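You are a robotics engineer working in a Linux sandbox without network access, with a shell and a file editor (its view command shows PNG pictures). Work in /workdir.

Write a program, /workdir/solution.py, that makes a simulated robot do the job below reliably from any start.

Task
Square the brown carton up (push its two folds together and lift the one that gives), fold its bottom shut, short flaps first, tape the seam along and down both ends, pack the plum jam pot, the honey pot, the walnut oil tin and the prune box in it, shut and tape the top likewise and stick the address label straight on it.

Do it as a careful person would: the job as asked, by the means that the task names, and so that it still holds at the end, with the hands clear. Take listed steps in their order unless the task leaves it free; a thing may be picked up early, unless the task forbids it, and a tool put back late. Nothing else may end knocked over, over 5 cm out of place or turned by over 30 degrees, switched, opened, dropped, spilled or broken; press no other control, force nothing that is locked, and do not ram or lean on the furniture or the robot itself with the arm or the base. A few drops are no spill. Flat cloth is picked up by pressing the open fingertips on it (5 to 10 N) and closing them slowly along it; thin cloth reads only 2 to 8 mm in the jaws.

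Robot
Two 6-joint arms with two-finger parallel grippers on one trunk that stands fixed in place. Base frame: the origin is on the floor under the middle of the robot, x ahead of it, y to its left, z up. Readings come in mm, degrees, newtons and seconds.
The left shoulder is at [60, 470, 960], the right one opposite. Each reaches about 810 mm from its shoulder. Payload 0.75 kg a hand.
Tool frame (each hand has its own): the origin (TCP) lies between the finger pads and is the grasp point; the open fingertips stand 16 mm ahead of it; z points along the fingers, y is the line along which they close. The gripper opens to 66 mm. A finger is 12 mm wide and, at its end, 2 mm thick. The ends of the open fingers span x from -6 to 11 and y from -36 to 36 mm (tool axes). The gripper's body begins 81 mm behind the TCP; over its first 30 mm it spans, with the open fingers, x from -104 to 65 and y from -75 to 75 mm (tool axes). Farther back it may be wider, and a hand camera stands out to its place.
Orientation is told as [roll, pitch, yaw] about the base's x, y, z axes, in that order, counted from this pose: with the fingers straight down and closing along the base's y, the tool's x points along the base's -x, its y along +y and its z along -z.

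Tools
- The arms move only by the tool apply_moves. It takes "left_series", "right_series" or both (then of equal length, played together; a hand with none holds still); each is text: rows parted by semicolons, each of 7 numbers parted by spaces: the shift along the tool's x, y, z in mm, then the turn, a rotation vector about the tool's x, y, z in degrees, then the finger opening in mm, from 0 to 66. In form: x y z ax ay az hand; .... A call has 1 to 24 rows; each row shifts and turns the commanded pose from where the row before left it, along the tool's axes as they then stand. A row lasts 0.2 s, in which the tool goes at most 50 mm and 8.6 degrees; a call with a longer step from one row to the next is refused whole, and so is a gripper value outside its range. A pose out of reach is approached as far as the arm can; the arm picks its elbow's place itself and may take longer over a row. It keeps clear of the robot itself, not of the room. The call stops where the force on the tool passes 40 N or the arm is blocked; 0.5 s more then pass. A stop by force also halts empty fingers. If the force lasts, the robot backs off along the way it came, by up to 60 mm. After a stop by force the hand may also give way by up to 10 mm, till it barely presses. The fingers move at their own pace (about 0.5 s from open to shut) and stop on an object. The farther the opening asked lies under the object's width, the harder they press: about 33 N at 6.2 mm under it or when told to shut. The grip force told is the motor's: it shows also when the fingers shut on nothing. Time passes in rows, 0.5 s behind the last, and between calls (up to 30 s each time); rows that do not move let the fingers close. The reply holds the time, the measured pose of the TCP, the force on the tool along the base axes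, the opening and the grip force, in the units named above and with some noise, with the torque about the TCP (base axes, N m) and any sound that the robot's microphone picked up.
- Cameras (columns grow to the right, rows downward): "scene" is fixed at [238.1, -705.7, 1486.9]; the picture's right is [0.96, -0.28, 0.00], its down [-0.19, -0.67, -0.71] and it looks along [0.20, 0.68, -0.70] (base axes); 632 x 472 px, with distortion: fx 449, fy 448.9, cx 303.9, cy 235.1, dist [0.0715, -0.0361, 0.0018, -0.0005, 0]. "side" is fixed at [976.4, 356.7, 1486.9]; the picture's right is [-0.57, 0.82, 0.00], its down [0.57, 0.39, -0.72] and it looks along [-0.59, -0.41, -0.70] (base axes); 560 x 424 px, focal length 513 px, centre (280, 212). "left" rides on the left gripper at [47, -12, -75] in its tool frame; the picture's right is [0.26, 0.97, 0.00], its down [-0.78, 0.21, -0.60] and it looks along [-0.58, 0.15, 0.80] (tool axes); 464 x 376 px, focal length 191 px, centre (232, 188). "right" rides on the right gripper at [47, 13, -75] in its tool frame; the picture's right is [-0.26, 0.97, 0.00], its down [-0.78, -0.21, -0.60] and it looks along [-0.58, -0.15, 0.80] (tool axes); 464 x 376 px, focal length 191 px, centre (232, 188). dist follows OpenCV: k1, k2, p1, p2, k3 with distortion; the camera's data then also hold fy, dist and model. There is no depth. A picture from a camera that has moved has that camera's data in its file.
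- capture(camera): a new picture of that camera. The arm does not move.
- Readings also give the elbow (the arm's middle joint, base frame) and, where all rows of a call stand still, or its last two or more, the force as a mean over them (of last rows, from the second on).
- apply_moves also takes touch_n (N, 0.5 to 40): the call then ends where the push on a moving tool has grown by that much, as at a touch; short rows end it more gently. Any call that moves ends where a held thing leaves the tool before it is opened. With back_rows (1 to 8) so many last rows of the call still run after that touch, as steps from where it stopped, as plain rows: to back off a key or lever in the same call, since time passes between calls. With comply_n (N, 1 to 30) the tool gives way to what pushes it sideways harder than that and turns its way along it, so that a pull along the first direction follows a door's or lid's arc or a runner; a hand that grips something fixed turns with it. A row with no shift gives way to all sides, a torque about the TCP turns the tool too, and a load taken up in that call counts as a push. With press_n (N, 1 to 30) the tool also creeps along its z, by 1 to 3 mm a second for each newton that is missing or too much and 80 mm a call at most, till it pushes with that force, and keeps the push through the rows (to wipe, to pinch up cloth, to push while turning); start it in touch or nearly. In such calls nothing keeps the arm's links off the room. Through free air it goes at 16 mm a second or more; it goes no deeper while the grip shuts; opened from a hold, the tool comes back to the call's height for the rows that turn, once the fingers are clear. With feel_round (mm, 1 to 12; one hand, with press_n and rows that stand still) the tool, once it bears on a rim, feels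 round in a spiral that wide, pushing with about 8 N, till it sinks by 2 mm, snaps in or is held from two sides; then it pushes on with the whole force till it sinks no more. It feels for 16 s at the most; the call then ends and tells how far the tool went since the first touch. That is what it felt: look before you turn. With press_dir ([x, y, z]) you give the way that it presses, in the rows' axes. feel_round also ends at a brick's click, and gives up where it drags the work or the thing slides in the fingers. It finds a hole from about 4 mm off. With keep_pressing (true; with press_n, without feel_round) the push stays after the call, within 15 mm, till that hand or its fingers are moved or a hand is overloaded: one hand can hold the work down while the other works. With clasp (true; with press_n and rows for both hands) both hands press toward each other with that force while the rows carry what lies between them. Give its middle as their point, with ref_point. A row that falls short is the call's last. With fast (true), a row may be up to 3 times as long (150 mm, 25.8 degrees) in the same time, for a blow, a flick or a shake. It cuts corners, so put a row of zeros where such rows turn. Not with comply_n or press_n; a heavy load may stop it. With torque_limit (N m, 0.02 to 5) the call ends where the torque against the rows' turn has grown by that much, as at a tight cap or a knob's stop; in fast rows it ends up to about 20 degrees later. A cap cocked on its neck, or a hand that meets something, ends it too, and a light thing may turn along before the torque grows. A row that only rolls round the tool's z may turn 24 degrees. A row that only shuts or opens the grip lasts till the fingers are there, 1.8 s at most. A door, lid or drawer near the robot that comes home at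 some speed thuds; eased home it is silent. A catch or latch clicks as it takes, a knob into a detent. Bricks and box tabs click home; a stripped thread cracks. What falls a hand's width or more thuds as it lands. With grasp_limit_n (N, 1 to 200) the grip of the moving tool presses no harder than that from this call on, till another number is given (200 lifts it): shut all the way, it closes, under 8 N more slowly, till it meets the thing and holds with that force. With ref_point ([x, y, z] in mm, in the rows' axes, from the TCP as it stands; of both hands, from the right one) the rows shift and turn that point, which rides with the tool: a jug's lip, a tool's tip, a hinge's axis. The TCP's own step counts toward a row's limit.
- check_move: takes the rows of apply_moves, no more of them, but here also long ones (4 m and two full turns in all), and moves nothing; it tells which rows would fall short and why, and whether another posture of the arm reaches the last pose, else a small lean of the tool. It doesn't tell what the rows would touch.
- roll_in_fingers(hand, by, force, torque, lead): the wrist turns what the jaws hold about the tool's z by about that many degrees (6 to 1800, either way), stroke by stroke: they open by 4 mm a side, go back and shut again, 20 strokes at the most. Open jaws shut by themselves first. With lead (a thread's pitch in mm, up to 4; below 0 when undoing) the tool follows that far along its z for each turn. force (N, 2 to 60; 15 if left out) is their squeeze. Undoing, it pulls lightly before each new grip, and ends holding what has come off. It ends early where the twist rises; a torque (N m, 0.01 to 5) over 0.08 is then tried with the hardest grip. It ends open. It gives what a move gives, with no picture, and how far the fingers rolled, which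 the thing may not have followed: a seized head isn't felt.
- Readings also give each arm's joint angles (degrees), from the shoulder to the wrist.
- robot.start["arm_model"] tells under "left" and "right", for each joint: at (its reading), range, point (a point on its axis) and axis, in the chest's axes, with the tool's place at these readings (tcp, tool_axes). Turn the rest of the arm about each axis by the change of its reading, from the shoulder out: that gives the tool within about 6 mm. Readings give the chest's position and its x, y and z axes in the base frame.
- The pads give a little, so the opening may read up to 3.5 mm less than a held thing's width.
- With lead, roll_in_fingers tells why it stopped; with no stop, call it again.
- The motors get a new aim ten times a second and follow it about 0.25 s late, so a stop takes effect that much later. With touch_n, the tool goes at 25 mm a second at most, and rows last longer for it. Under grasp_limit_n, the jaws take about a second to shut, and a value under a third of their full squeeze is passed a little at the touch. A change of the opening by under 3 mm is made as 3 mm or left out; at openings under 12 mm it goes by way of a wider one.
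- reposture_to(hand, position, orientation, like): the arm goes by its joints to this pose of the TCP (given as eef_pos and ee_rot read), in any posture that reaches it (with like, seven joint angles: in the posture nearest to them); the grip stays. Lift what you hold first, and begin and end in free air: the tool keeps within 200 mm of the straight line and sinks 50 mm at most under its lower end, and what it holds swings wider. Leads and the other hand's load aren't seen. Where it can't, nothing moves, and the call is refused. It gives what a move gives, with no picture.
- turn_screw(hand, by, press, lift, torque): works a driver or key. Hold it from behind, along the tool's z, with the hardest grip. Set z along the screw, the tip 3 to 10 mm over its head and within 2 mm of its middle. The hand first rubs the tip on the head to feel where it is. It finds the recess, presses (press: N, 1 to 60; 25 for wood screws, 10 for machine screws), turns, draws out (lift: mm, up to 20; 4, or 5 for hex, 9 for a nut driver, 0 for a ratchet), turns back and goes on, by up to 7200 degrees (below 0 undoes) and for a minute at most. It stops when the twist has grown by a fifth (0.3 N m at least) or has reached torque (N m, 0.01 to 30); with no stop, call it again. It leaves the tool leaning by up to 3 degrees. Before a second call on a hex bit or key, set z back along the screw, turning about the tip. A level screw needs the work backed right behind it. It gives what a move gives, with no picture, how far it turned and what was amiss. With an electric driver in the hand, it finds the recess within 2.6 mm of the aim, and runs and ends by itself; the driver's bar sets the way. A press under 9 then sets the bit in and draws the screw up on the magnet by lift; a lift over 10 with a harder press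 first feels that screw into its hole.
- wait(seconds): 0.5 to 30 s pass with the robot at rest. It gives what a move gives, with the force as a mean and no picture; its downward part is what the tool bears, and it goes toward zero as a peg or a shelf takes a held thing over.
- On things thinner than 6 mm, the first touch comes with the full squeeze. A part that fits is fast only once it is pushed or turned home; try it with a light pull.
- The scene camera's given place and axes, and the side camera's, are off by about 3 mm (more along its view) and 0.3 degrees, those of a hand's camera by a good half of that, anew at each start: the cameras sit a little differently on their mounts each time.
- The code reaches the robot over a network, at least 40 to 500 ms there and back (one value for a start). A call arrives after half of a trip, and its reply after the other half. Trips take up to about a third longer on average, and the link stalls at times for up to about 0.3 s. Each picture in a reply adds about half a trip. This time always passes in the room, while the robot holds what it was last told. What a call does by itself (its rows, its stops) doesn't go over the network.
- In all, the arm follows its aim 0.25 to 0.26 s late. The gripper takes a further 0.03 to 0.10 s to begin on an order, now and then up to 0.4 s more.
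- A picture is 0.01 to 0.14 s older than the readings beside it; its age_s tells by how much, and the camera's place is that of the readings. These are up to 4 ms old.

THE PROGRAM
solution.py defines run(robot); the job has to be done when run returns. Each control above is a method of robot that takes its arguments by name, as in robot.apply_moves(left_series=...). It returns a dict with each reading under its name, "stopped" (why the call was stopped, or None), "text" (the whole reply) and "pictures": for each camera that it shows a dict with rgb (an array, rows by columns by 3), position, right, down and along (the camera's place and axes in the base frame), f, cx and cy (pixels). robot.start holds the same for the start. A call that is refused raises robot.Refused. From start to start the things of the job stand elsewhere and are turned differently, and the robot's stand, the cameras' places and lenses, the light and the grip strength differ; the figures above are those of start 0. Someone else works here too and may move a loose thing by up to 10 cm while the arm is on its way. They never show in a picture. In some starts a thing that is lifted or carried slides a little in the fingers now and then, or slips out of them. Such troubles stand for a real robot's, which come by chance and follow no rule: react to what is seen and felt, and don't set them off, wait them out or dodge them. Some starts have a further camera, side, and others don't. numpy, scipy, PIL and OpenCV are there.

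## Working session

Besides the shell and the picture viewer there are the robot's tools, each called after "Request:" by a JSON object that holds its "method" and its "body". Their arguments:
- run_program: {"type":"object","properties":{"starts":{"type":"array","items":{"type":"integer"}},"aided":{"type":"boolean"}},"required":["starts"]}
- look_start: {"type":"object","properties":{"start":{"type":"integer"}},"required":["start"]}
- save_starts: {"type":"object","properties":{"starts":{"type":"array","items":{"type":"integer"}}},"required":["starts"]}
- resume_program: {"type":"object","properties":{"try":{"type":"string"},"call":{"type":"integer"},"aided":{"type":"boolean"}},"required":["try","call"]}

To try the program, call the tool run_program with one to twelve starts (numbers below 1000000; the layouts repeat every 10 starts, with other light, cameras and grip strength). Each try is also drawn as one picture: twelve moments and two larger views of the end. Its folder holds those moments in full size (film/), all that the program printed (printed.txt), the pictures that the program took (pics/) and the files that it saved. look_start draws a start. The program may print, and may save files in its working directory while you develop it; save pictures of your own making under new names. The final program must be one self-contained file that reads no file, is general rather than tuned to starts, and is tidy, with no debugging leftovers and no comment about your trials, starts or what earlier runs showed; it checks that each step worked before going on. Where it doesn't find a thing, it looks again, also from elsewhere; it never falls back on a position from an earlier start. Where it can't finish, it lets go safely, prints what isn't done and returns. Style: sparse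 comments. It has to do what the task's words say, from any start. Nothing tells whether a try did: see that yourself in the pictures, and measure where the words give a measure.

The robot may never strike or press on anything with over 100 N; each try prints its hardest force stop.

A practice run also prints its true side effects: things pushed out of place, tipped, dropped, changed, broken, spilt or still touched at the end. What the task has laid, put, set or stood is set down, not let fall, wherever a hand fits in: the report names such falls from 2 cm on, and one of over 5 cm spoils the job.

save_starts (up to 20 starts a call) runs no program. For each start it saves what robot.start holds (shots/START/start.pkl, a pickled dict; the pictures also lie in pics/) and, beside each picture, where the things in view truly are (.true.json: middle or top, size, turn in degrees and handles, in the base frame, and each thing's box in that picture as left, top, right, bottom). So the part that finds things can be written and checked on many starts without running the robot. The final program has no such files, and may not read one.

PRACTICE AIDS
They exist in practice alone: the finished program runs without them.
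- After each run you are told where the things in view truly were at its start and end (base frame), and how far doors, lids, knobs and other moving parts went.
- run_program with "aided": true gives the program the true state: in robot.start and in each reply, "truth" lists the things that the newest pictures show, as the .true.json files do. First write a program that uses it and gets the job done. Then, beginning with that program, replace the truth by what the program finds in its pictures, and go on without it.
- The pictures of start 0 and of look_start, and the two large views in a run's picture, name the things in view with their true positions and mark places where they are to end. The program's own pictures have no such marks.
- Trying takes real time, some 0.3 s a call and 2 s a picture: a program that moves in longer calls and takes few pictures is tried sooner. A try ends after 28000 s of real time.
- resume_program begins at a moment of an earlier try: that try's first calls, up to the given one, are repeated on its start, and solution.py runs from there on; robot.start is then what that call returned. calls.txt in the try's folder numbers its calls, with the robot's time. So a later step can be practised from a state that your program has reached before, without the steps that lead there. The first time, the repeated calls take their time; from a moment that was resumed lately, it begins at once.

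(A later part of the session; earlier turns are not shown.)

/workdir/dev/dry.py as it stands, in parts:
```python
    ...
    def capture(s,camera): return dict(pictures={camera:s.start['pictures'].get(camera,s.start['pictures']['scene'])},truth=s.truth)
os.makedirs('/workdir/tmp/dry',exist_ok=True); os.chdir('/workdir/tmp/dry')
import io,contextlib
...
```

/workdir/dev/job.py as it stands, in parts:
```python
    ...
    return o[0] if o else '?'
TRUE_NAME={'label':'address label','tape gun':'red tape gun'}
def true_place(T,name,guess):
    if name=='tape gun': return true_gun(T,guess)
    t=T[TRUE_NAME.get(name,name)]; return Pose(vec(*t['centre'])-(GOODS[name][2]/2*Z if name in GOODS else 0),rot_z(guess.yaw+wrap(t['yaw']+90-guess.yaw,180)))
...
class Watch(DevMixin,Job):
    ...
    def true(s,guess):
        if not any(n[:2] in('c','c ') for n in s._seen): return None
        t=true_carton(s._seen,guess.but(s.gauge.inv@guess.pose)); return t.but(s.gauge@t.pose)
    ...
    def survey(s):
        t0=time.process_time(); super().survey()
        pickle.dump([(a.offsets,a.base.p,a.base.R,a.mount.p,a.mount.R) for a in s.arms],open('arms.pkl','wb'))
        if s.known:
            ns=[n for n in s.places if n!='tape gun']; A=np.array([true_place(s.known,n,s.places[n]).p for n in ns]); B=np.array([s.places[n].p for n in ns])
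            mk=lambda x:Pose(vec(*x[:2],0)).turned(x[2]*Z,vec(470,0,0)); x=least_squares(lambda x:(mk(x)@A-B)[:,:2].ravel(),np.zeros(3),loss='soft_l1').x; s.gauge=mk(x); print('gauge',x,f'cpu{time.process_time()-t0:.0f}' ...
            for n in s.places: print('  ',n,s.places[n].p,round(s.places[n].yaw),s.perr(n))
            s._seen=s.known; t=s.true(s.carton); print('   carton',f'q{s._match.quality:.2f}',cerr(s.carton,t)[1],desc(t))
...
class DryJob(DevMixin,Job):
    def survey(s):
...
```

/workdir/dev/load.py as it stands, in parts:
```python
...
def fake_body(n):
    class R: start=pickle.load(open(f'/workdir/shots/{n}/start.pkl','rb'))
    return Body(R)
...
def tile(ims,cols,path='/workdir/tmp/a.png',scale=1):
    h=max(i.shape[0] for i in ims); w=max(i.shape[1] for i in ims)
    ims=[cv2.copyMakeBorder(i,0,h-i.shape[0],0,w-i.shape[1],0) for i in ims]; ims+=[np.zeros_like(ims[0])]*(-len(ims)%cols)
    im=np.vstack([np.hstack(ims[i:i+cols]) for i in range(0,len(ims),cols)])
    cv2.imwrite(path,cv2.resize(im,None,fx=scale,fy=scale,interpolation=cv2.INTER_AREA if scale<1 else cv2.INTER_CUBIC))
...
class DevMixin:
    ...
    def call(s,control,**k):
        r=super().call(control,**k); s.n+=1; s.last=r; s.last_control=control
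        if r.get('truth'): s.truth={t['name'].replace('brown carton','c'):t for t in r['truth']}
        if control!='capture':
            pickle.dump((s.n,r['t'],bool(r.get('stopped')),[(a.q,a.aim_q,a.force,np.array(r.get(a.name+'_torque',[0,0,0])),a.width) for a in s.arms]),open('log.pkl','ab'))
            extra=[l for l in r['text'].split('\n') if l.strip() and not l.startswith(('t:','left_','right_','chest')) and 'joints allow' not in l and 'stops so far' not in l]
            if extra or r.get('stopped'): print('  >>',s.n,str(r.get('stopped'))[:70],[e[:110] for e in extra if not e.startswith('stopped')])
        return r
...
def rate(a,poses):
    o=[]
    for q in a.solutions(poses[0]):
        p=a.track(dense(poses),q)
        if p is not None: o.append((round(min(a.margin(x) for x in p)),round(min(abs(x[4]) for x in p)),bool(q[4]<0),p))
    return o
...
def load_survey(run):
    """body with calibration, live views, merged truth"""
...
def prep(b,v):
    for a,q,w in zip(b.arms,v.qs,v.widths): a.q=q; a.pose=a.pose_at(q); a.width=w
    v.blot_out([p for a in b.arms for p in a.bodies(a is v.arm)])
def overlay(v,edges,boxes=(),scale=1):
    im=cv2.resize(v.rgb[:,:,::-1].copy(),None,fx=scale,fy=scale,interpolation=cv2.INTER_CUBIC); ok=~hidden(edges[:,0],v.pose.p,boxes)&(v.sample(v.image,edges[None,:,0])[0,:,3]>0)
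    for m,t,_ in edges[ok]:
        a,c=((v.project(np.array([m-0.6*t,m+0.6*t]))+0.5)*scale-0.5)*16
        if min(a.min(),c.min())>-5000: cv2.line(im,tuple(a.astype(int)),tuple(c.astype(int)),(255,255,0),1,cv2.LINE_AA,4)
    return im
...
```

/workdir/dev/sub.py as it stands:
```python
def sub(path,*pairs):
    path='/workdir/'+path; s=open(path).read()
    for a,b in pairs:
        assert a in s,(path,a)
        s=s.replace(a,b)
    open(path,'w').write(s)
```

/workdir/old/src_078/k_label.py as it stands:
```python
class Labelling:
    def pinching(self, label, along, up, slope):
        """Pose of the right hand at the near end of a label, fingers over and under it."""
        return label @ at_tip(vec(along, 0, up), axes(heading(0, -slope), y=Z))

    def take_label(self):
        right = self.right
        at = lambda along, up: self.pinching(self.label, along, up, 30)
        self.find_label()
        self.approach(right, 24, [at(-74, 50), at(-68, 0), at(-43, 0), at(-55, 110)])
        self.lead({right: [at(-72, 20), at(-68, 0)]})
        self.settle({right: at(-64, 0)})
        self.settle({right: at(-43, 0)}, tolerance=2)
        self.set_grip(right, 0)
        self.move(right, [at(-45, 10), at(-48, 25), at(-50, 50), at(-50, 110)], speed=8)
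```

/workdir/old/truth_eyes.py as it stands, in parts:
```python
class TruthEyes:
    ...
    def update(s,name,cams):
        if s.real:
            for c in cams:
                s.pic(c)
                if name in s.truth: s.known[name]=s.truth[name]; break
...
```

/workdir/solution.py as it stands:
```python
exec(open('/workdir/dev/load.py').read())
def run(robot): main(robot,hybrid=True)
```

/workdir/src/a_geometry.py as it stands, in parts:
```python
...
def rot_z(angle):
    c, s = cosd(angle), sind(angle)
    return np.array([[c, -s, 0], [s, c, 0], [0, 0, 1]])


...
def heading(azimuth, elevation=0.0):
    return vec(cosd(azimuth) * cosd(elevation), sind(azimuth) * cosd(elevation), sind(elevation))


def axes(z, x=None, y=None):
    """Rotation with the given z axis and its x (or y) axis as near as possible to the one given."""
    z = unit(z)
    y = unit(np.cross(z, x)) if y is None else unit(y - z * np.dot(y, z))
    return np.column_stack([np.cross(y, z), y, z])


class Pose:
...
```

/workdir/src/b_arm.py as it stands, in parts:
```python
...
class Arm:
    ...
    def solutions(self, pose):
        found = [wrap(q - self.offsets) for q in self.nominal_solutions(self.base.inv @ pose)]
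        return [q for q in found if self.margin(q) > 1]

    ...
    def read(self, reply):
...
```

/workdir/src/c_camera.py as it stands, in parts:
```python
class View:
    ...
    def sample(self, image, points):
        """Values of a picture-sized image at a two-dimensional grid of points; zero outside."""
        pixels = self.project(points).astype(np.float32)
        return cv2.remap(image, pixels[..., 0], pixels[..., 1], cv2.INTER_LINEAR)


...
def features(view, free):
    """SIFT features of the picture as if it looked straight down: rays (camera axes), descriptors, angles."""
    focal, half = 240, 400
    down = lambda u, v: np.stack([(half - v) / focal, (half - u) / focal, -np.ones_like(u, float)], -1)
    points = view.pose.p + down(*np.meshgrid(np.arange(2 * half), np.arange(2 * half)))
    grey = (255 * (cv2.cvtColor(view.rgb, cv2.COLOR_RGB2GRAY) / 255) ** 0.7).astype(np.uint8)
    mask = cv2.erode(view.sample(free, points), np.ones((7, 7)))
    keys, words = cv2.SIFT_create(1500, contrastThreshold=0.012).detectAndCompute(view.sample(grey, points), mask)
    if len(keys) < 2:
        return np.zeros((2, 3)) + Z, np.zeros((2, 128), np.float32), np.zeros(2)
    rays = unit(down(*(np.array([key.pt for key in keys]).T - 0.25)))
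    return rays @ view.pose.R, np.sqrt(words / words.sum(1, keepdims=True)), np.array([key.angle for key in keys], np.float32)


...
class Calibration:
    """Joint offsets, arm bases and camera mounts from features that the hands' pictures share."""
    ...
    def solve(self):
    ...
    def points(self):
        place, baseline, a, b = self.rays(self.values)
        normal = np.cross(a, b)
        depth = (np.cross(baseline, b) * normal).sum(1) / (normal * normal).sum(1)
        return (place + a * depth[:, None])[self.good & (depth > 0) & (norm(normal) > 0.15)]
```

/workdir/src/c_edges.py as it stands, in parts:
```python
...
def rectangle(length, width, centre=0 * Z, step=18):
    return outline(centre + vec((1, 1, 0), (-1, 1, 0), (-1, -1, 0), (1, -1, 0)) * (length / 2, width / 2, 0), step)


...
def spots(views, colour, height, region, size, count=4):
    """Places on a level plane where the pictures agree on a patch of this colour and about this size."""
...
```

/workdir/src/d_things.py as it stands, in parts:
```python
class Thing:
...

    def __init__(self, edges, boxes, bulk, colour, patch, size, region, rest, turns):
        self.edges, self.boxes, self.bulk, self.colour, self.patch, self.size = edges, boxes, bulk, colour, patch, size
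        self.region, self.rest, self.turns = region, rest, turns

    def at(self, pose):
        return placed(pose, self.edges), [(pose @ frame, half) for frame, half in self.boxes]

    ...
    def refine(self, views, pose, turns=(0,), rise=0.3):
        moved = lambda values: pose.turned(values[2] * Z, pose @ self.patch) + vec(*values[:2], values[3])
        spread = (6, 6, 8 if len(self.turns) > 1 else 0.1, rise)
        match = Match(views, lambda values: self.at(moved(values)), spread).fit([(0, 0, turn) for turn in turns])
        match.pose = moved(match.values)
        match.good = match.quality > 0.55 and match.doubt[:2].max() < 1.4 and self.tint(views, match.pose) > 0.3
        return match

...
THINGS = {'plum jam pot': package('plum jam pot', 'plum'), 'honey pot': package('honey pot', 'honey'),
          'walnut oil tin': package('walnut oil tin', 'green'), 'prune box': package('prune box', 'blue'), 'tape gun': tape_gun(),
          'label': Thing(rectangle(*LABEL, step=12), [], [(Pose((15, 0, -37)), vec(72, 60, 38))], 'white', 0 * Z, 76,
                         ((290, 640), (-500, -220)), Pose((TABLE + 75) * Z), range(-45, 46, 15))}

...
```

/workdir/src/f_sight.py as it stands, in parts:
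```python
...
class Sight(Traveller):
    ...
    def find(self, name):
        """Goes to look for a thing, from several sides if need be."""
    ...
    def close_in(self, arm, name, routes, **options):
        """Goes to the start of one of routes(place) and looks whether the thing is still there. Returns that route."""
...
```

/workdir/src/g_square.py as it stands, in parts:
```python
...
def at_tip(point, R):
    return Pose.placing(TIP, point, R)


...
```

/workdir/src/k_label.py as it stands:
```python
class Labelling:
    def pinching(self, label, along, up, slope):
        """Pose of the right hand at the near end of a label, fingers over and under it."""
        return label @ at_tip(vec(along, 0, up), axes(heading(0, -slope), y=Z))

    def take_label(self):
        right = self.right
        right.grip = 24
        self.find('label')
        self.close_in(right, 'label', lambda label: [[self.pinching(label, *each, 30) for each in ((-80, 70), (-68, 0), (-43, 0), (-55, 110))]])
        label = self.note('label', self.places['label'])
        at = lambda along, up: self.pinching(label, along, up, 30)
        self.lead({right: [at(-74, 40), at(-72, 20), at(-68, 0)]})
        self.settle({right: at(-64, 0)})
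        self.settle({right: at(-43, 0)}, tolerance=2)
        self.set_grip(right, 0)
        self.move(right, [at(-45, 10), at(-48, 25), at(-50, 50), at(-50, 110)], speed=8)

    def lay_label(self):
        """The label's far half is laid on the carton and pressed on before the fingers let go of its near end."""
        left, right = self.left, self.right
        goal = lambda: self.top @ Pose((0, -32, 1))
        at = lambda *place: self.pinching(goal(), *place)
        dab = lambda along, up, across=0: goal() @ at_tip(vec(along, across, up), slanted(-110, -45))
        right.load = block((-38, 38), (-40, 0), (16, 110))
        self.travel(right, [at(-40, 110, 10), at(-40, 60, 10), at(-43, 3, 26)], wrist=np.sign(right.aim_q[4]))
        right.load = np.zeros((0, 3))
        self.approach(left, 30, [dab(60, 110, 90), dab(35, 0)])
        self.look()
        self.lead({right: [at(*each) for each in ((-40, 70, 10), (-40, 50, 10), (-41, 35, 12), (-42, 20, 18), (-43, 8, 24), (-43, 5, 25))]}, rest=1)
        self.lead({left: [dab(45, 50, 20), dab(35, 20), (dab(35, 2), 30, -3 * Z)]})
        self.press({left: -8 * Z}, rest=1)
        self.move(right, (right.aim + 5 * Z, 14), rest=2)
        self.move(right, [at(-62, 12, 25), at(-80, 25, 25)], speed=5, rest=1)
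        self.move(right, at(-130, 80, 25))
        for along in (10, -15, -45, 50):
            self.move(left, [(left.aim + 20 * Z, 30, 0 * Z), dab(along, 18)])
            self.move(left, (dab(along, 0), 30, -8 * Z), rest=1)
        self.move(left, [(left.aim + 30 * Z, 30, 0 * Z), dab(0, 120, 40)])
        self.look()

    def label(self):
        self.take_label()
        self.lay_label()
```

```bash
cd /workdir; cat > tmp/t.py <<'E'
exec(open('/workdir/dev/load.py').read())
b=Job.__new__(Job); fb=fake_body(3); b.arms=fb.arms; L,R=b.left,b.right=b.arms
for n in range(10):
    T={}
    for f in _g.glob(f'/workdir/shots/{n}/pics/*.true.json')+_g.glob(f'/workdir/shots/1{n}/pics/*.true.json'):
        for t in json.load(open(f))['things']: T[t['name']]=t
    lab=true_place(T,'label',Pose())
    for sg in (1,-1):
        pin=lambda label,along,up,slope: label@at_tip(vec(along,0,up),axes(heading(0,-slope),y=sg*Z))
        print(n,sg,lab.p,round(lab.yaw),[(m,q4,p[-1].round().astype(int).tolist()) for m,q4,_,p in rate(R,[pin(lab,*e,30) for e in ((-80,70),(-68,0),(-43,0),(-55,110))])])
for az in (40,45,52,60):
  for sg in (1,-1):
    pin=lambda label,along,up,slope: label@at_tip(vec(along,0,up),axes(heading(0,-slope),y=sg*Z))
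    goal=Pose((397,28,843),rot_z(az))@Pose((0,-32,1))
    for s in ((-40,110,10),(-40,50,10),(-42,20,18),(-43,5,25),(-130,80,25)): print(az,sg,s,[q.round().astype(int).tolist() for q in R.solutions(pin(goal,*s))])
print(R.range)
E
python tmp/t.py
```

```text
0 1 [ 397. -390.  815.] 10 [(3, 17, [20, -31, 167, -151, 17, -113]), (3, 17, [20, -31, 167, 29, -17, 67])]
0 -1 [ 397. -390.  815.] 10 [(3, 19, [22, -31, 167, -144, 19, 62]), (3, 19, [22, -31, 167, 36, -19, -118])]
1 1 [ 410. -340.  815.] 0 [(16, 42, [50, -15, 156, -100, 42, -136]), (16, 42, [50, -15, 156, 80, -42, 44])]
1 -1 [ 410. -340.  815.] 0 [(17, 43, [51, -15, 156, -99, 43, 44]), (17, 43, [51, -15, 156, 81, -43, -136])]
2 1 [ 410. -340.  815.] 0 [(16, 42, [50, -15, 156, -100, 42, -136]), (16, 42, [50, -15, 156, 80, -42, 44])]
2 -1 [ 410. -340.  815.] 0 [(17, 43, [51, -15, 156, -99, 43, 44]), (17, 43, [51, -15, 156, 81, -43, -136])]
3 1 [ 410. -340.  815.] 0 [(16, 42, [50, -15, 156, -100, 42, -136]), (16, 42, [50, -15, 156, 80, -42, 44])]
3 -1 [ 410. -340.  815.] 0 [(17, 43, [51, -15, 156, -99, 43, 44]), (17, 43, [51, -15, 156, 81, -43, -136])]
4 1 [ 410. -340.  815.] 0 [(16, 42, [50, -15, 156, -100, 42, -136]), (16, 42, [50, -15, 156, 80, -42, 44])]
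4 -1 [ 410. -340.  815.] 0 [(17, 43, [51, -15, 156, -99, 43, 44]), (17, 43, [51, -15, 156, 81, -43, -136])]
5 1 [ 432. -349.  815.] 6 [(14, 30, [35, -17, 157, -122, 30, -128]), (14, 30, [35, -17, 157, 58, -30, 52])]
5 -1 [ 432. -349.  815.] 6 [(15, 31, [37, -16, 157, -120, 31, 51]), (15, 31, [37, -16, 157, 60, -31, -129])]
6 1 [ 413. -366.  815.] 17 [(7, 18, [14, -25, 163, -8, -18, 96])]
6 -1 [ 413. -366.  815.] 17 [(7, 18, [16, -25, 163, -2, -18, -89])]
7 1 [ 496. -357.  815.] 3 [(21, 27, [27, -6, 147, -130, 27, -124]), (25, 27, [27, -6, 147, 50, -27, 56])]
7 -1 [ 496. -357.  815.] 3 [(22, 28, [28, -6, 146, -128, 28, 55]), (25, 28, [28, -6, 146, 52, -28, -125])]
8 1 [ 518. -339.  815.] -17 [(32, 47, [41, 7, 130, -89, 48, -143]), (43, 47, [41, 7, 130, 91, -48, 37])]
8 -1 [ 518. -339.  815.] -17 [(42, 48, [42, 8, 129, -88, 48, 37]), (32, 48, [42, 8, 129, 92, -48, -143])]
9 1 [ 530. -350.  815.] -10 [(36, 38, [35, 4, 134, -101, 38, -139]), (39, 38, [35, 4, 134, 79, -38, 41])]
9 -1 [ 530. -350.  815.] -10 [(40, 39, [35, 4, 133, -100, 39, 40]), (35, 39, [35, 4, 133, 80, -39, -140])]
40 1 (-40, 110, 10) [[62, 20, 120, -148, 44, -110], [62, 20, 120, 32, -44, 70]]
40 1 (-40, 50, 10) [[62, 30, 120, -153, 53, -104], [62, 30, 120, 27, -53, 76]]
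40 1 (-42, 20, 18) [[61, 30, 119, -150, 44, -106], [61, 30, 119, 30, -44, 74]]
40 1 (-43, 5, 25) [[61, 30, 117, -146, 35, -110], [61, 30, 117, 34, -35, 70]]
40 1 (-130, 80, 25) [[67, 7, 134, -131, 34, -121], [67, 7, 134, 49, -34, 59]]
40 -1 (-40, 110, 10) [[63, 20, 120, -147, 44, 69], [63, 20, 120, 33, -44, -111]]
40 -1 (-40, 50, 10) [[63, 30, 120, -152, 52, 76], [63, 30, 120, 28, -52, -104]]
40 -1 (-42, 20, 18) [[62, 31, 119, -149, 44, 74], [62, 31, 119, 31, -44, -106]]
40 -1 (-43, 5, 25) [[62, 30, 117, -145, 35, 69], [62, 30, 117, 35, -35, -111]]
40 -1 (-130, 80, 25) [[68, 8, 134, -130, 34, 58], [68, 8, 134, 50, -34, -122]]
45 1 (-40, 110, 10) [[58, 20, 121, -160, 42, -103], [58, 20, 121, 20, -42, 77]]
45 1 (-40, 50, 10) [[58, 29, 121, -163, 51, -98], [58, 29, 121, 17, -51, 82]]
45 1 (-42, 20, 18) [[58, 30, 120, -162, 43, -100], [58, 30, 120, 18, -43, 80]]
45 1 (-43, 5, 25) [[58, 29, 118, -159, 34, -102], [58, 29, 118, 21, -34, 78]]
45 1 (-130, 80, 25) [[62, 6, 136, -149, 30, -111], [62, 6, 136, 31, -30, 69]]
45 -1 (-40, 110, 10) [[59, 20, 121, -159, 42, 77], [59, 20, 121, 21, -42, -103]]
45 -1 (-40, 50, 10) [[59, 29, 121, -162, 51, 81], [59, 29, 121, 18, -51, -99]]
45 -1 (-42, 20, 18) [[59, 30, 120, -161, 43, 80], [59, 30, 120, 19, -43, -100]]
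45 -1 (-43, 5, 25) [[58, 29, 118, -158, 34, 77], [58, 29, 118, 22, -34, -103]]
45 -1 (-130, 80, 25) [[63, 6, 135, -147, 30, 68], [63, 6, 135, 33, -30, -112]]
52 1 (-40, 110, 10) [[53, 20, 121, 2, -40, 89]]
52 1 (-40, 50, 10) [[53, 29, 121, 1, -50, 89]]
52 1 (-42, 20, 18) [[53, 30, 120, 2, -42, 89]]
52 1 (-43, 5, 25) [[53, 29, 118, 2, -32, 89]]
52 1 (-130, 80, 25) [[53, 6, 136, 3, -27, 88]]
52 -1 (-40, 110, 10) [[54, 20, 121, 3, -40, -92]]
52 -1 (-40, 50, 10) [[54, 29, 121, 2, -50, -91]]
52 -1 (-42, 20, 18) [[54, 30, 120, 3, -42, -91]]
52 -1 (-43, 5, 25) [[54, 29, 118, 3, -32, -92]]
52 -1 (-130, 80, 25) [[54, 6, 136, 5, -27, -93]]
60 1 (-40, 110, 10) [[47, 21, 119, 161, 41, -78], [47, 21, 119, -19, -41, 102]]
60 1 (-40, 50, 10) [[47, 30, 119, 164, 50, -82], [47, 30, 119, -16, -50, 98]]
60 1 (-42, 20, 18) [[48, 31, 118, 162, 42, -80], [48, 31, 118, -18, -42, 100]]
60 1 (-43, 5, 25) [[48, 30, 116, 159, 32, -77], [48, 30, 116, -21, -32, 103]]
60 1 (-130, 80, 25) [[44, 7, 134, 150, 29, -70], [44, 7, 134, -30, -29, 110]]
60 -1 (-40, 110, 10) [[48, 20, 119, 162, 41, 102], [48, 20, 119, -18, -41, -78]]
60 -1 (-40, 50, 10) [[48, 30, 119, 165, 50, 98], [48, 30, 119, -15, -50, -82]]
60 -1 (-42, 20, 18) [[48, 31, 118, 163, 42, 99], [48, 31, 118, -17, -42, -81]]
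60 -1 (-43, 5, 25) [[49, 30, 116, 161, 32, 102], [49, 30, 116, -19, -32, -78]]
60 -1 (-130, 80, 25) [[45, 7, 134, 151, 29, 109], [45, 7, 134, -29, -29, -71]]
[[-175.  175.]
 [-104.   70.]
 [   2.  178.]
 [-175.  175.]
 [-105.  126.]
 [-175.  175.]]
```

```bash
cd /workdir; python - <<'E'
import sys; sys.path.insert(0,'dev')
from sub import sub
sub('src/k_label.py',("wrist=np.sign(right.aim_q[4]))","wrist=-1)"),
("""        self.close_in(right, 'label', lambda label: [[self.pinching(label, *each, 30) for each in ((-80, 70), (-68, 0), (-43, 0), (-55, 110))]])
""","""        route = lambda label: [self.pinching(label, *each, 30) for each in ((-72, 60), (-68, 0), (-43, 0), (-50, 110))]
        self.close_in(right, 'label', lambda label: [route(label)], wrist=-1)
"""),("at(-74, 40), at(-72, 20)","at(-72, 40), at(-70, 20)"))
E
for n in 0 3 5 6 7 8 9; do echo == $n; python dev/dry.py $n 2>&1 | tail -14 | cut -c1-150 | grep -v "^step\|^    \|^  File"; done
```

```text
== 0
open_sleeve         32    74   78   14   37   12   17   24    2   75 <<
take_gun             5    48   68    6   29   52   36   96   77   77 <<
run_tape            35    61   68   37   29   41    8   18   52   77 <<
return_gun           8    47  116    6   63   60   18  305    0   77 <<
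turn_over           17    51  116   12   41   65   12  226   77    0 <<
take_gun             5    48   64    6   19   52   41   96   77   77 <<
run_tape            36    58   64   33   19   28   10   18   43   77 <<
return_gun           8    47  118    6   58   60   21  283    0   77 <<
close_in             5    57  145   17    4   65   12  682   77   28 <<
take_label           7    57  166   17    4   65   19  715   77    4 <<
dry ok 530 calls
== 3
open_sleeve         32    74   78   14   37   12   17   24    2   75 <<
run_tape            35    52   68   37   29   41    8   18   52   77 <<
return_gun           9    45  116    5   63   66   18  270    0   77 <<
turn_over           17    51  116   12   41   72   12  226   77    0 <<
close_in             3    59   88    6   52   76   74  333   77   77 <<
run_tape            36    57   64   33   19   28   10   18   43   77 <<
return_gun           8    45  118    5   58   66   21  249    0   77 <<
dry ok 531 calls
== 5
open_sleeve         32    74   78   14   37   12   17   24    2   75 <<
take_gun             5    46   68    5   29   57   36   91   77   77 <<
run_tape            35    58   68   37   29   41    8   18   52   77 <<
return_gun           8    45  116    5   63   63   18  290    0   77 <<
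turn_over           17    51  116   12   41   68   12  226   77    0 <<
run_tape            36    58   64   33   19   28   10   18   43   77 <<
return_gun           8    45  118    5   58   63   21  268    0   77 <<
dry ok 534 calls
== 6
open_sleeve         32    74   78   14   37   12   17   24    2   75 <<
take_gun             5    50   68    7   29   54   36   73   77   77 <<
run_tape            35    52   68   37   29   41    8   18   52   77 <<
return_gun           9    48  116    6   63   63   18  276    0   77 <<
turn_over           17    51  116   12   41   68   12  226   77    0 <<
take_gun             5    50   64    7   19   54   41   73   77   77 <<
run_tape            36    57   64   33   19   28   10   18   43   77 <<
return_gun           8    48  118    6   58   63   21  255    0   77 <<
dry ok 536 calls
== 7
hold_flat           10    50  132    6   46   21   45  174   77   77 <<
open_sleeve         32    74   78   14   37   12   17   24    2   75 <<
run_tape            35    59   68   37   29   41    8   18   52   77 <<
return_gun           9    46  116    5   63   64   18  285    0   77 <<
turn_over           17    51  116   12   41   70   12  226   77    0 <<
take_gun             5    48   64    6   19   55   41   81   77   77 <<
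run_tape            36    56   64   33   19   28   10   18   43   77 <<
return_gun           8    46  118    5   58   64   21  266    0   77 <<
dry ok 536 calls
== 8
open_sleeve         32    74   78   14   37   12   17   24    2   75 <<
take_gun             5    46   68    6   29   52   36   75   77   77 <<
run_tape            35    60   68   37   29   41    8   18   52   77 <<
return_gun           9    48  116    6   63   63   18  274    0   77 <<
turn_over           17    51  116   12   41   68   12  226   77    0 <<
take_gun             5    49   64    6   19   51   41   67   77   77 <<
run_tape            36    59   64   33   19   28   10   18   43   77 <<
return_gun           8    48  118    6   58   63   21  252    0   77 <<
dry ok 538 calls
== 9
open_sleeve         32    74   78   14   37   12   17   24    2   75 <<
run_tape            35    61   68   37   29   41    8   18   52   77 <<
return_gun           8    45  116    5   63   63   18  285    0   77 <<
turn_over           17    51  116   12   41   68   12  226   77    0 <<
run_tape            36    58   64   33   19   28   10   18   43   77 <<
return_gun           8    45  118    5   58   63   21  263    0   77 <<
dry ok 532 calls
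```

```bash
cd /workdir; cat > tmp/t.py <<'E'
exec(open('/workdir/dev/load.py').read())
os.chdir('/workdir/tmp/dry')
for n in (0,2,5,6,7,8):
    b0,vs,T=load_survey(f'076_start{n}')
    for v in vs: prep(b0,v)
    class Off(Watch):
        def calibrate(s): return [v for v in vs if v.tag=='cal']
        def view(s,cam):
            v=[v for v in vs if v.name==cam][0]; v.pose=s.fixed[cam]@v.told; return v
    b=Off.__new__(Off); b.__dict__.update(b0.__dict__); b.things={}; b.known={k.replace('brown carton','c'):t for k,t in T.items()}
    print('==',n); b.survey()
E
python tmp/t.py 2>&1 | cut -c1-170
```

```text
== 0
align scene [ 4.6 -5.5 -0.1 -1.9] q0.81 n213 True
align side [-0.7  0.7  0.1  0.5] q0.80 n228 True
gauge [18.4  5.6  3.1] cpu16
   plum jam pot [470.4 217.2 740. ] 0 err[-4.9, -5.0, 0.0] yaw0.0
   honey pot [356.6 342.2 740. ] 0 err[2.1, 0.3, 0.0] yaw0.0
   walnut oil tin [372.4 256.7 740. ] 3 err[-3.9, 0.8, 0.0] yaw-4.4
   prune box [447.8 351.9 740. ] 84 err[0.8, -3.0, 0.0] yaw-3.6
   tape gun [666.2  69.4 769. ] 95 err[-12.5, -17.1, 0.0] yaw-3.1
   label [ 437. -382.  815.] 10 err[0.5, 4.8, 0.0] yaw-3.1
   carton q0.74 err[-20.0, -5.5, 0.1] yaw-3.2 tilt0 sh-0.0  worst33 p[488.8 -42.7 746.3] az92.6 up[1.0, 0.04, 0.0] sh2 
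== 2
align scene [-1.7  2.   0.4 -2.1] q0.80 n234 True
align side [-0.1  4.9  0.1  0.3] q0.80 n256 True
gauge [17.7  1.5  2.5] cpu15
   plum jam pot [567.  255.9 740. ] 0 err[-3.7, -4.2, 0.0] yaw0.0
   honey pot [380.1 350.5 740. ] 0 err[0.4, 3.5, 0.0] yaw0.0
   walnut oil tin [463.6 242.8 740. ] 75 err[-3.7, 0.1, 0.0] yaw-3.0
   prune box [558.4 370.4 740. ] 134 err[1.6, -3.2, 0.0] yaw-2.5
   tape gun [631.7  72.5 769. ] 90 err[-9.3, -7.5, 0.0] yaw-2.3
   label [ 443.3 -338.5  815. ] 1 err[1.1, 1.5, 0.0] yaw-1.8
   carton q0.76 err[-15.0, -0.4, 0.1] yaw-2.4 tilt0 sh-0.0  worst23 p[492.3 -37.5 746.3] az92.5 up[1.0, 0.04, 0.0] sh2 
== 5
align scene [ 5.4 -4.2  0.1  6.6] q0.77 n218 True
align side [ 0.8 -3.7  0.3  2.2] q0.70 n135 True
gauge [7.  3.9 2.6] cpu15
   plum jam pot [410.7 239.6 740. ] 0 err[-3.3, -0.0, 0.0] yaw0.0
   honey pot [353.5 328.7 740. ] 0 err[0.4, 1.8, 0.0] yaw0.0
   walnut oil tin [546.7 287.4 740. ] 167 err[-1.1, -5.4, 0.0] yaw-2.5
   prune box [453.7 387.3 740. ] 39 err[1.4, -1.2, 0.0] yaw-1.4
   tape gun [651.6  81.5 769. ] 95 err[-9.6, -10.4, 0.0] yaw-2.4
   label [ 455.4 -344.3  815. ] 7 err[0.6, 1.9, 0.0] yaw-1.8
   carton q0.75 err[-15.6, -0.4, 0.1] yaw-2.3 tilt0 sh0.0  worst24 p[433.8 -40.3 746.3] az87.5 up[1.0, -0.04, -0.0] sh2 
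== 6
align scene [ 8.6 13.2  0.4  3.9] q0.75 n139 True
align side [-0.8  3.1  0.2 -6.3] q0.81 n239 True
gauge [-4.6  6.1  0.6] cpu14
   plum jam pot [430.8 322.7 740. ] 0 err[0.8, 0.1, 0.0] yaw0.0
   honey pot [316.9 295.5 740. ] 0 err[-1.3, 0.0, 0.0] yaw0.0
   walnut oil tin [495.2 240.3 740. ] 140 err[0.3, -0.1, 0.0] yaw-0.1
   prune box [519.2 389.3 740. ] 140 err[-0.1, 0.7, 0.0] yaw0.3
   tape gun [631.8  93.6 769. ] 92 err[1.5, -0.7, 0.0] yaw-0.2
   label [ 412.  -361.4  815. ] 18 err[-0.1, -0.8, 0.0] yaw0.4
   carton q0.70 err[-0.1, -0.3, 0.1] yaw-0.2 tilt0 sh-0.0  worst1 p[440.1 -10.4 746.3] az96.8 up[0.99, 0.12, 0.0] sh2 
== 7
align scene [ 2.3 -2.8 -0.2 -3.6] q0.81 n195 True
align side [-6.4  3.  -0.5  0.6] q0.81 n282 True
gauge [14.3 -0.2  1.9] cpu14
   plum jam pot [361.5 233.4 740. ] 0 err[-3.1, 4.0, 0.0] yaw0.0
   honey pot [416.4 339.7 740. ] 0 err[1.4, 1.5, 0.0] yaw0.0
   walnut oil tin [481.2 235.3 740. ] 75 err[-3.3, -0.2, 0.0] yaw-2.6
   prune box [562.4 338.  740. ] 144 err[0.5, -3.1, 0.0] yaw-2.4
   tape gun [643.5  77.5 769. ] 90 err[-9.1, -7.7, 0.0] yaw-2.6
   label [ 523.2 -356.5  815. ] 3 err[0.9, -0.9, 0.0] yaw-1.9
   carton q0.74 err[-15.5, -1.1, 0.1] yaw-2.2 tilt0 sh0.0  worst23 p[500.7 -77.6 746.3] az98.7 up[0.99, 0.15, 0.0] sh2 
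== 8
align scene [-9.5  6.   0.2 -1.5] q0.79 n250 True
align side [-8.4  4.4  0.   4.7] q0.82 n278 True
gauge [16.9  1.   2.4] cpu15
   plum jam pot [379.4 250.  740. ] 0 err[-1.0, 3.6, 0.0] yaw0.0
   honey pot [383.  349.2 740. ] 0 err[1.7, 4.6, 0.0] yaw0.0
   walnut oil tin [473.4 250.4 740. ] 126 err[-1.9, 0.0, 0.0] yaw-1.2
   prune box [580.4 294.6 740. ] 108 err[-0.0, -3.3, 0.0] yaw-1.9
   tape gun [651.3  80.5 769. ] 87 err[-8.0, -8.7, 0.0] yaw-2.5
   label [ 550.3 -345.8  815. ] -18 err[1.1, -10.8, 0.0] yaw-3.2
   carton q0.73 err[-13.6, 2.0, 0.1] yaw-2.4 tilt0 sh-0.0  worst23 p[430.5 -42.3 746.3] az92.8 up[1.0, 0.05, 0.0] sh2 
```

```bash
cd /workdir; cat > tmp/t.py <<'E'
exec(open('/workdir/dev/load.py').read())
ims=[]
for n in (2,8):
    b0,vs,T=load_survey(f'076_start{n}')
    for v in vs: prep(b0,v)
    cal=[v for v in vs if v.tag=='cal']; th=THINGS['label']
    print(spots(cal,'white',815,th.region,76),T['address label']['centre'])
    m=th.find(cal,rise=3); print(m.pose.p,m.pose.yaw,m.quality,m.support)
    P=true_place(T,'label',Pose()); m2=th.refine(cal,P,rise=3); print(m2.pose.p,m2.quality,m2.support)
    c=[v for v in cal if (v.sample(v.image,(P@rectangle(114,76)[:,0])[None])[0,:,3]>0).mean()>0.6]
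    for v in c[:2]+[vs[-1]]: ims.append(overlay(v,*th.at(m.pose)))
tile(ims,3)
E
python tmp/t.py 2>&1 | cut -c1-170
```

```text
[array([ 436., -338.,  815.])] [410.0, -340.0, 815.0]
[ 443.2 -338.6  814.6] 0.8064409253639512 0.7042011496702918 169.71247707054033
[ 415.6 -338.6  815.3] 0.8412015309733621 214.50639039820734
[array([ 540., -346.,  815.]), array([ 640., -220.,  815.])] [518.0, -339.0, 815.0]
[ 549.9 -345.7  816.4] -18.0718053471492 0.6740007036087282 145.58415197948528
[ 522.8 -336.8  816.6] 0.8134601379094989 186.28237158127524
```

View /workdir/tmp/a.png

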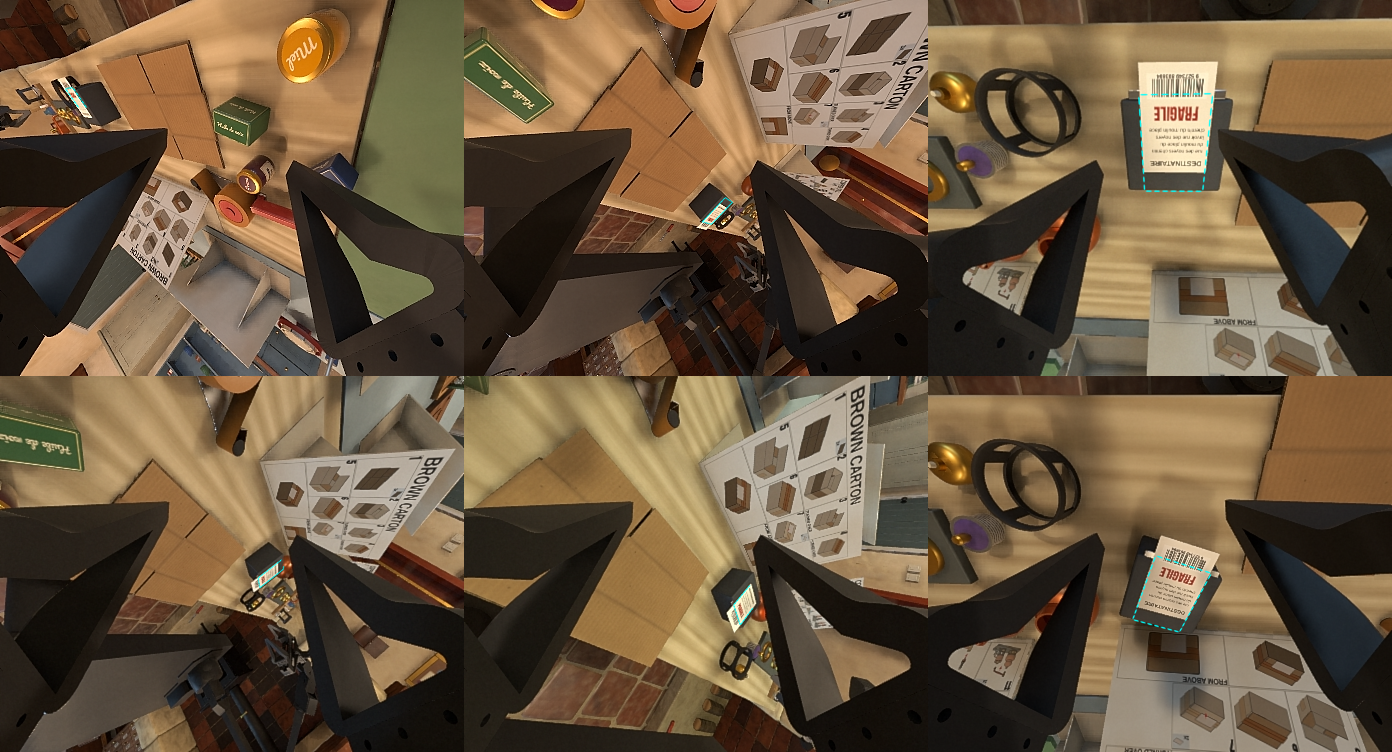

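```bash
cd /workdir; python - <<'E'
import sys; sys.path.insert(0,'dev')
from sub import sub
sub('src/d_things.py',("size, region, rest, turns):","size, region, rest, turns, border='any'):"),
("self.region, self.rest, self.turns = region, rest, turns","self.region, self.rest, self.turns, self.border = region, rest, turns, border"),
("self.at(moved(values)), spread).fit(","self.at(moved(values)), spread, self.border).fit("),
("'white', 0 * Z, 76,","'white', 18 * X, 76,"),("Pose((TABLE + 75) * Z), range(-45, 46, 15))}","Pose((TABLE + 75) * Z), range(-45, 46, 15), 'white')}"))
E
cat > tmp/ts.py <<'E'
exec(open('/workdir/dev/load.py').read())
os.chdir('/workdir/tmp/dry')
for n in (0,2,5,6,7,8):
    b0,vs,T=load_survey(f'076_start{n}')
    for v in vs: prep(b0,v)
    class Off(Watch):
        def calibrate(s): return [v for v in vs if v.tag=='cal']
        def view(s,cam):
            v=[v for v in vs if v.name==cam][0]; v.pose=s.fixed[cam]@v.told; return v
    b=Off.__new__(Off); b.__dict__.update(b0.__dict__); b.things={}; b.known={k.replace('brown carton','c'):t for k,t in T.items()}
    print('==',n); b.survey(); m=THINGS['label'].find(vs[-1:]); print('peer',m and (m.pose.p,m.quality))
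E
python tmp/ts.py 2>&1 | cut -c1-150 | grep -v "pot\|tin\|box"
```

```text
== 0
align scene [ 4.5 -5.5 -0.  -2.4] q0.82 n220 True
align side [-0.9  0.8  0.1  0.3] q0.84 n240 True
gauge [1.  1.3 0. ] cpu16
   tape gun [666.2  69.4 769. ] 95 err[0.5, -1.4, 0.0] yaw-0.0
   label [ 398.1 -388.8  815. ] 10 err[-0.1, -0.1, 0.0] yaw0.1
   carton q0.74 err[-0.3, -0.2, 0.1] yaw-0.1 tilt0 sh-0.0  worst1 p[469.  -48.  746.3] az89.5 up[1.0, -0.01, 0.0] sh2 
peer (array([ 398.2, -388.6,  815. ]), np.float64(0.8221513123558523))
== 2
align scene [-1.8  2.   0.4 -2.8] q0.80 n233 True
align side [-0.6  4.9  0.2 -0.6] q0.83 n264 True
gauge [4.4 1.8 0.2] cpu17
   tape gun [631.6  72.5 769. ] 90 err[1.0, -0.9, 0.0] yaw-0.0
   label [ 415.6 -338.4  815. ] 0 err[0.0, -0.0, 0.0] yaw-0.0
   carton q0.76 err[-0.2, 0.2, 0.1] yaw-0.1 tilt0 sh-0.0  worst1 p[477.5 -38.2 746.3] az90.2 up[1.0, 0.0, -0.0] sh2 
peer (array([ 415.8, -338. ,  815.1]), np.float64(0.8154439206672519))
== 5
align scene [ 5.6 -4.   0.   5.7] q0.78 n217 True
align side [ 1.8 -3.7  0.2  0.7] q0.71 n139 True
gauge [-5.9  1.9  0.4] cpu15
   tape gun [651.7  81.5 769. ] 95 err[-0.1, -0.8, 0.0] yaw-0.1
   label [ 428.1 -347.2  815. ] 7 err[-0.1, 0.1, 0.0] yaw0.3
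   carton q0.74 err[-1.1, 0.2, 0.1] yaw-0.1 tilt0 sh-0.0  worst1 p[419.3 -40.9 746.3] az85.3 up[1.0, -0.08, -0.0] sh2 
peer (array([ 428. , -346.7,  815. ]), np.float64(0.8205107970312439))
== 6
align scene [ 8.5 13.2  0.4  3.8] q0.75 n140 True
align side [-0.8  3.1  0.2 -6.3] q0.81 n239 True
gauge [-4.6  6.1  0.6] cpu15
   tape gun [631.8  93.5 769. ] 92 err[1.4, -0.7, 0.0] yaw-0.2
   label [ 412.1 -361.3  815. ] 18 err[-0.1, -0.9, 0.0] yaw0.4
   carton q0.69 err[-0.2, -0.3, 0.1] yaw-0.2 tilt0 sh-0.0  worst1 p[440.1 -10.4 746.3] az96.8 up[0.99, 0.12, 0.0] sh2 
peer (array([ 412.3, -361.7,  815. ]), np.float64(0.8219480664642723))
== 7
align scene [ 2.4 -2.8 -0.2 -3.2] q0.81 n194 True
align side [-6.4  2.9 -0.4  0.2] q0.83 n289 True
gauge [ 1.9 -0.2 -0.3] cpu15
   tape gun [643.5  77.5 769. ] 90 err[-0.0, -0.5, 0.0] yaw-0.4
   label [ 495.7 -357.8  815. ] 3 err[-0.2, -0.4, 0.0] yaw0.4
   carton q0.74 err[-0.1, -0.0, 0.1] yaw-0.0 tilt0 sh0.0  worst0 p[485.2 -78.8 746.3] az96.5 up[0.99, 0.11, 0.0] sh2 
peer (array([ 496.8, -358.4,  815.1]), np.float64(0.7969600997367994))
== 8
align scene [-9.5  6.2  0.2 -2. ] q0.81 n253 True
align side [-8.3  4.5 -0.   4.1] q0.84 n285 True
gauge [4.8 1.8 0.1] cpu14
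   tape gun [651.2  80.5 769. ] 87 err[0.6, -1.6, 0.0] yaw-0.2
   label [ 523. -337.  815.] -17 err[-0.2, 0.2, 0.0] yaw-0.5
   carton q0.73 err[0.2, -0.4, 0.1] yaw-0.1 tilt0 sh-0.0  worst1 p[416.7 -39.8 746.3] az90.4 up[1.0, 0.01, 0.0] sh2 
peer (array([ 524.1, -338.4,  815.1]), np.float64(0.787339251978746))
```

```bash
cd /workdir; cat > tmp/t.py <<'E'
exec(open('/workdir/dev/load.py').read())
import resource
rss=lambda:resource.getrusage(resource.RUSAGE_SELF).ru_maxrss/1024
print(rss()); b0,vs,T=load_survey('076_start0'); print(rss())
for v in vs: prep(b0,v)
print(rss()); c=Calibration(b0.arms,[v for v in vs if v.tag=='cal']); print(rss()); c.solve(); print(rss())
THINGS['label'].find(vs[:20]); print(rss())
E
python tmp/t.py; cat solution.py
```

```text
95.34765625
114.42578125
136.7734375
307.8984375
307.8984375
307.8984375
exec(open('/workdir/dev/load.py').read())
def run(robot): main(robot,hybrid=True)
```

```bash
cd /workdir; python - <<'E'
import sys; sys.path.insert(0,'dev')
from sub import sub
sub('src/c_camera.py',("""    keys, words = cv2.SIFT_create(1500, contrastThreshold=0.012).detectAndCompute(view.sample(grey, points), mask)
""","""    left, top, width, height = cv2.boundingRect(mask)
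    used = np.s_[top:top + height + 1, left:left + width + 1]
    keys, words = cv2.SIFT_create(1500, contrastThreshold=0.012).detectAndCompute(view.sample(grey, points[used]), mask[used])
"""),("np.array([key.pt for key in keys]).T - 0.25","(np.array([key.pt for key in keys]) + (left, top)).T - 0.25"))
E
cat >> tmp/t.py <<'E'
print(len(c.i),c.good.mean(),np.abs(c.values-pickle.load(open('runs/076_start0/cal.pkl','rb'))).max(),time.process_time())
E
python tmp/t.py
```

```text
95.49609375
114.78515625
137.0625
254.87890625
254.87890625
254.87890625
4285 0.5927654609101517 0.2393212094880789 6.112762235
```

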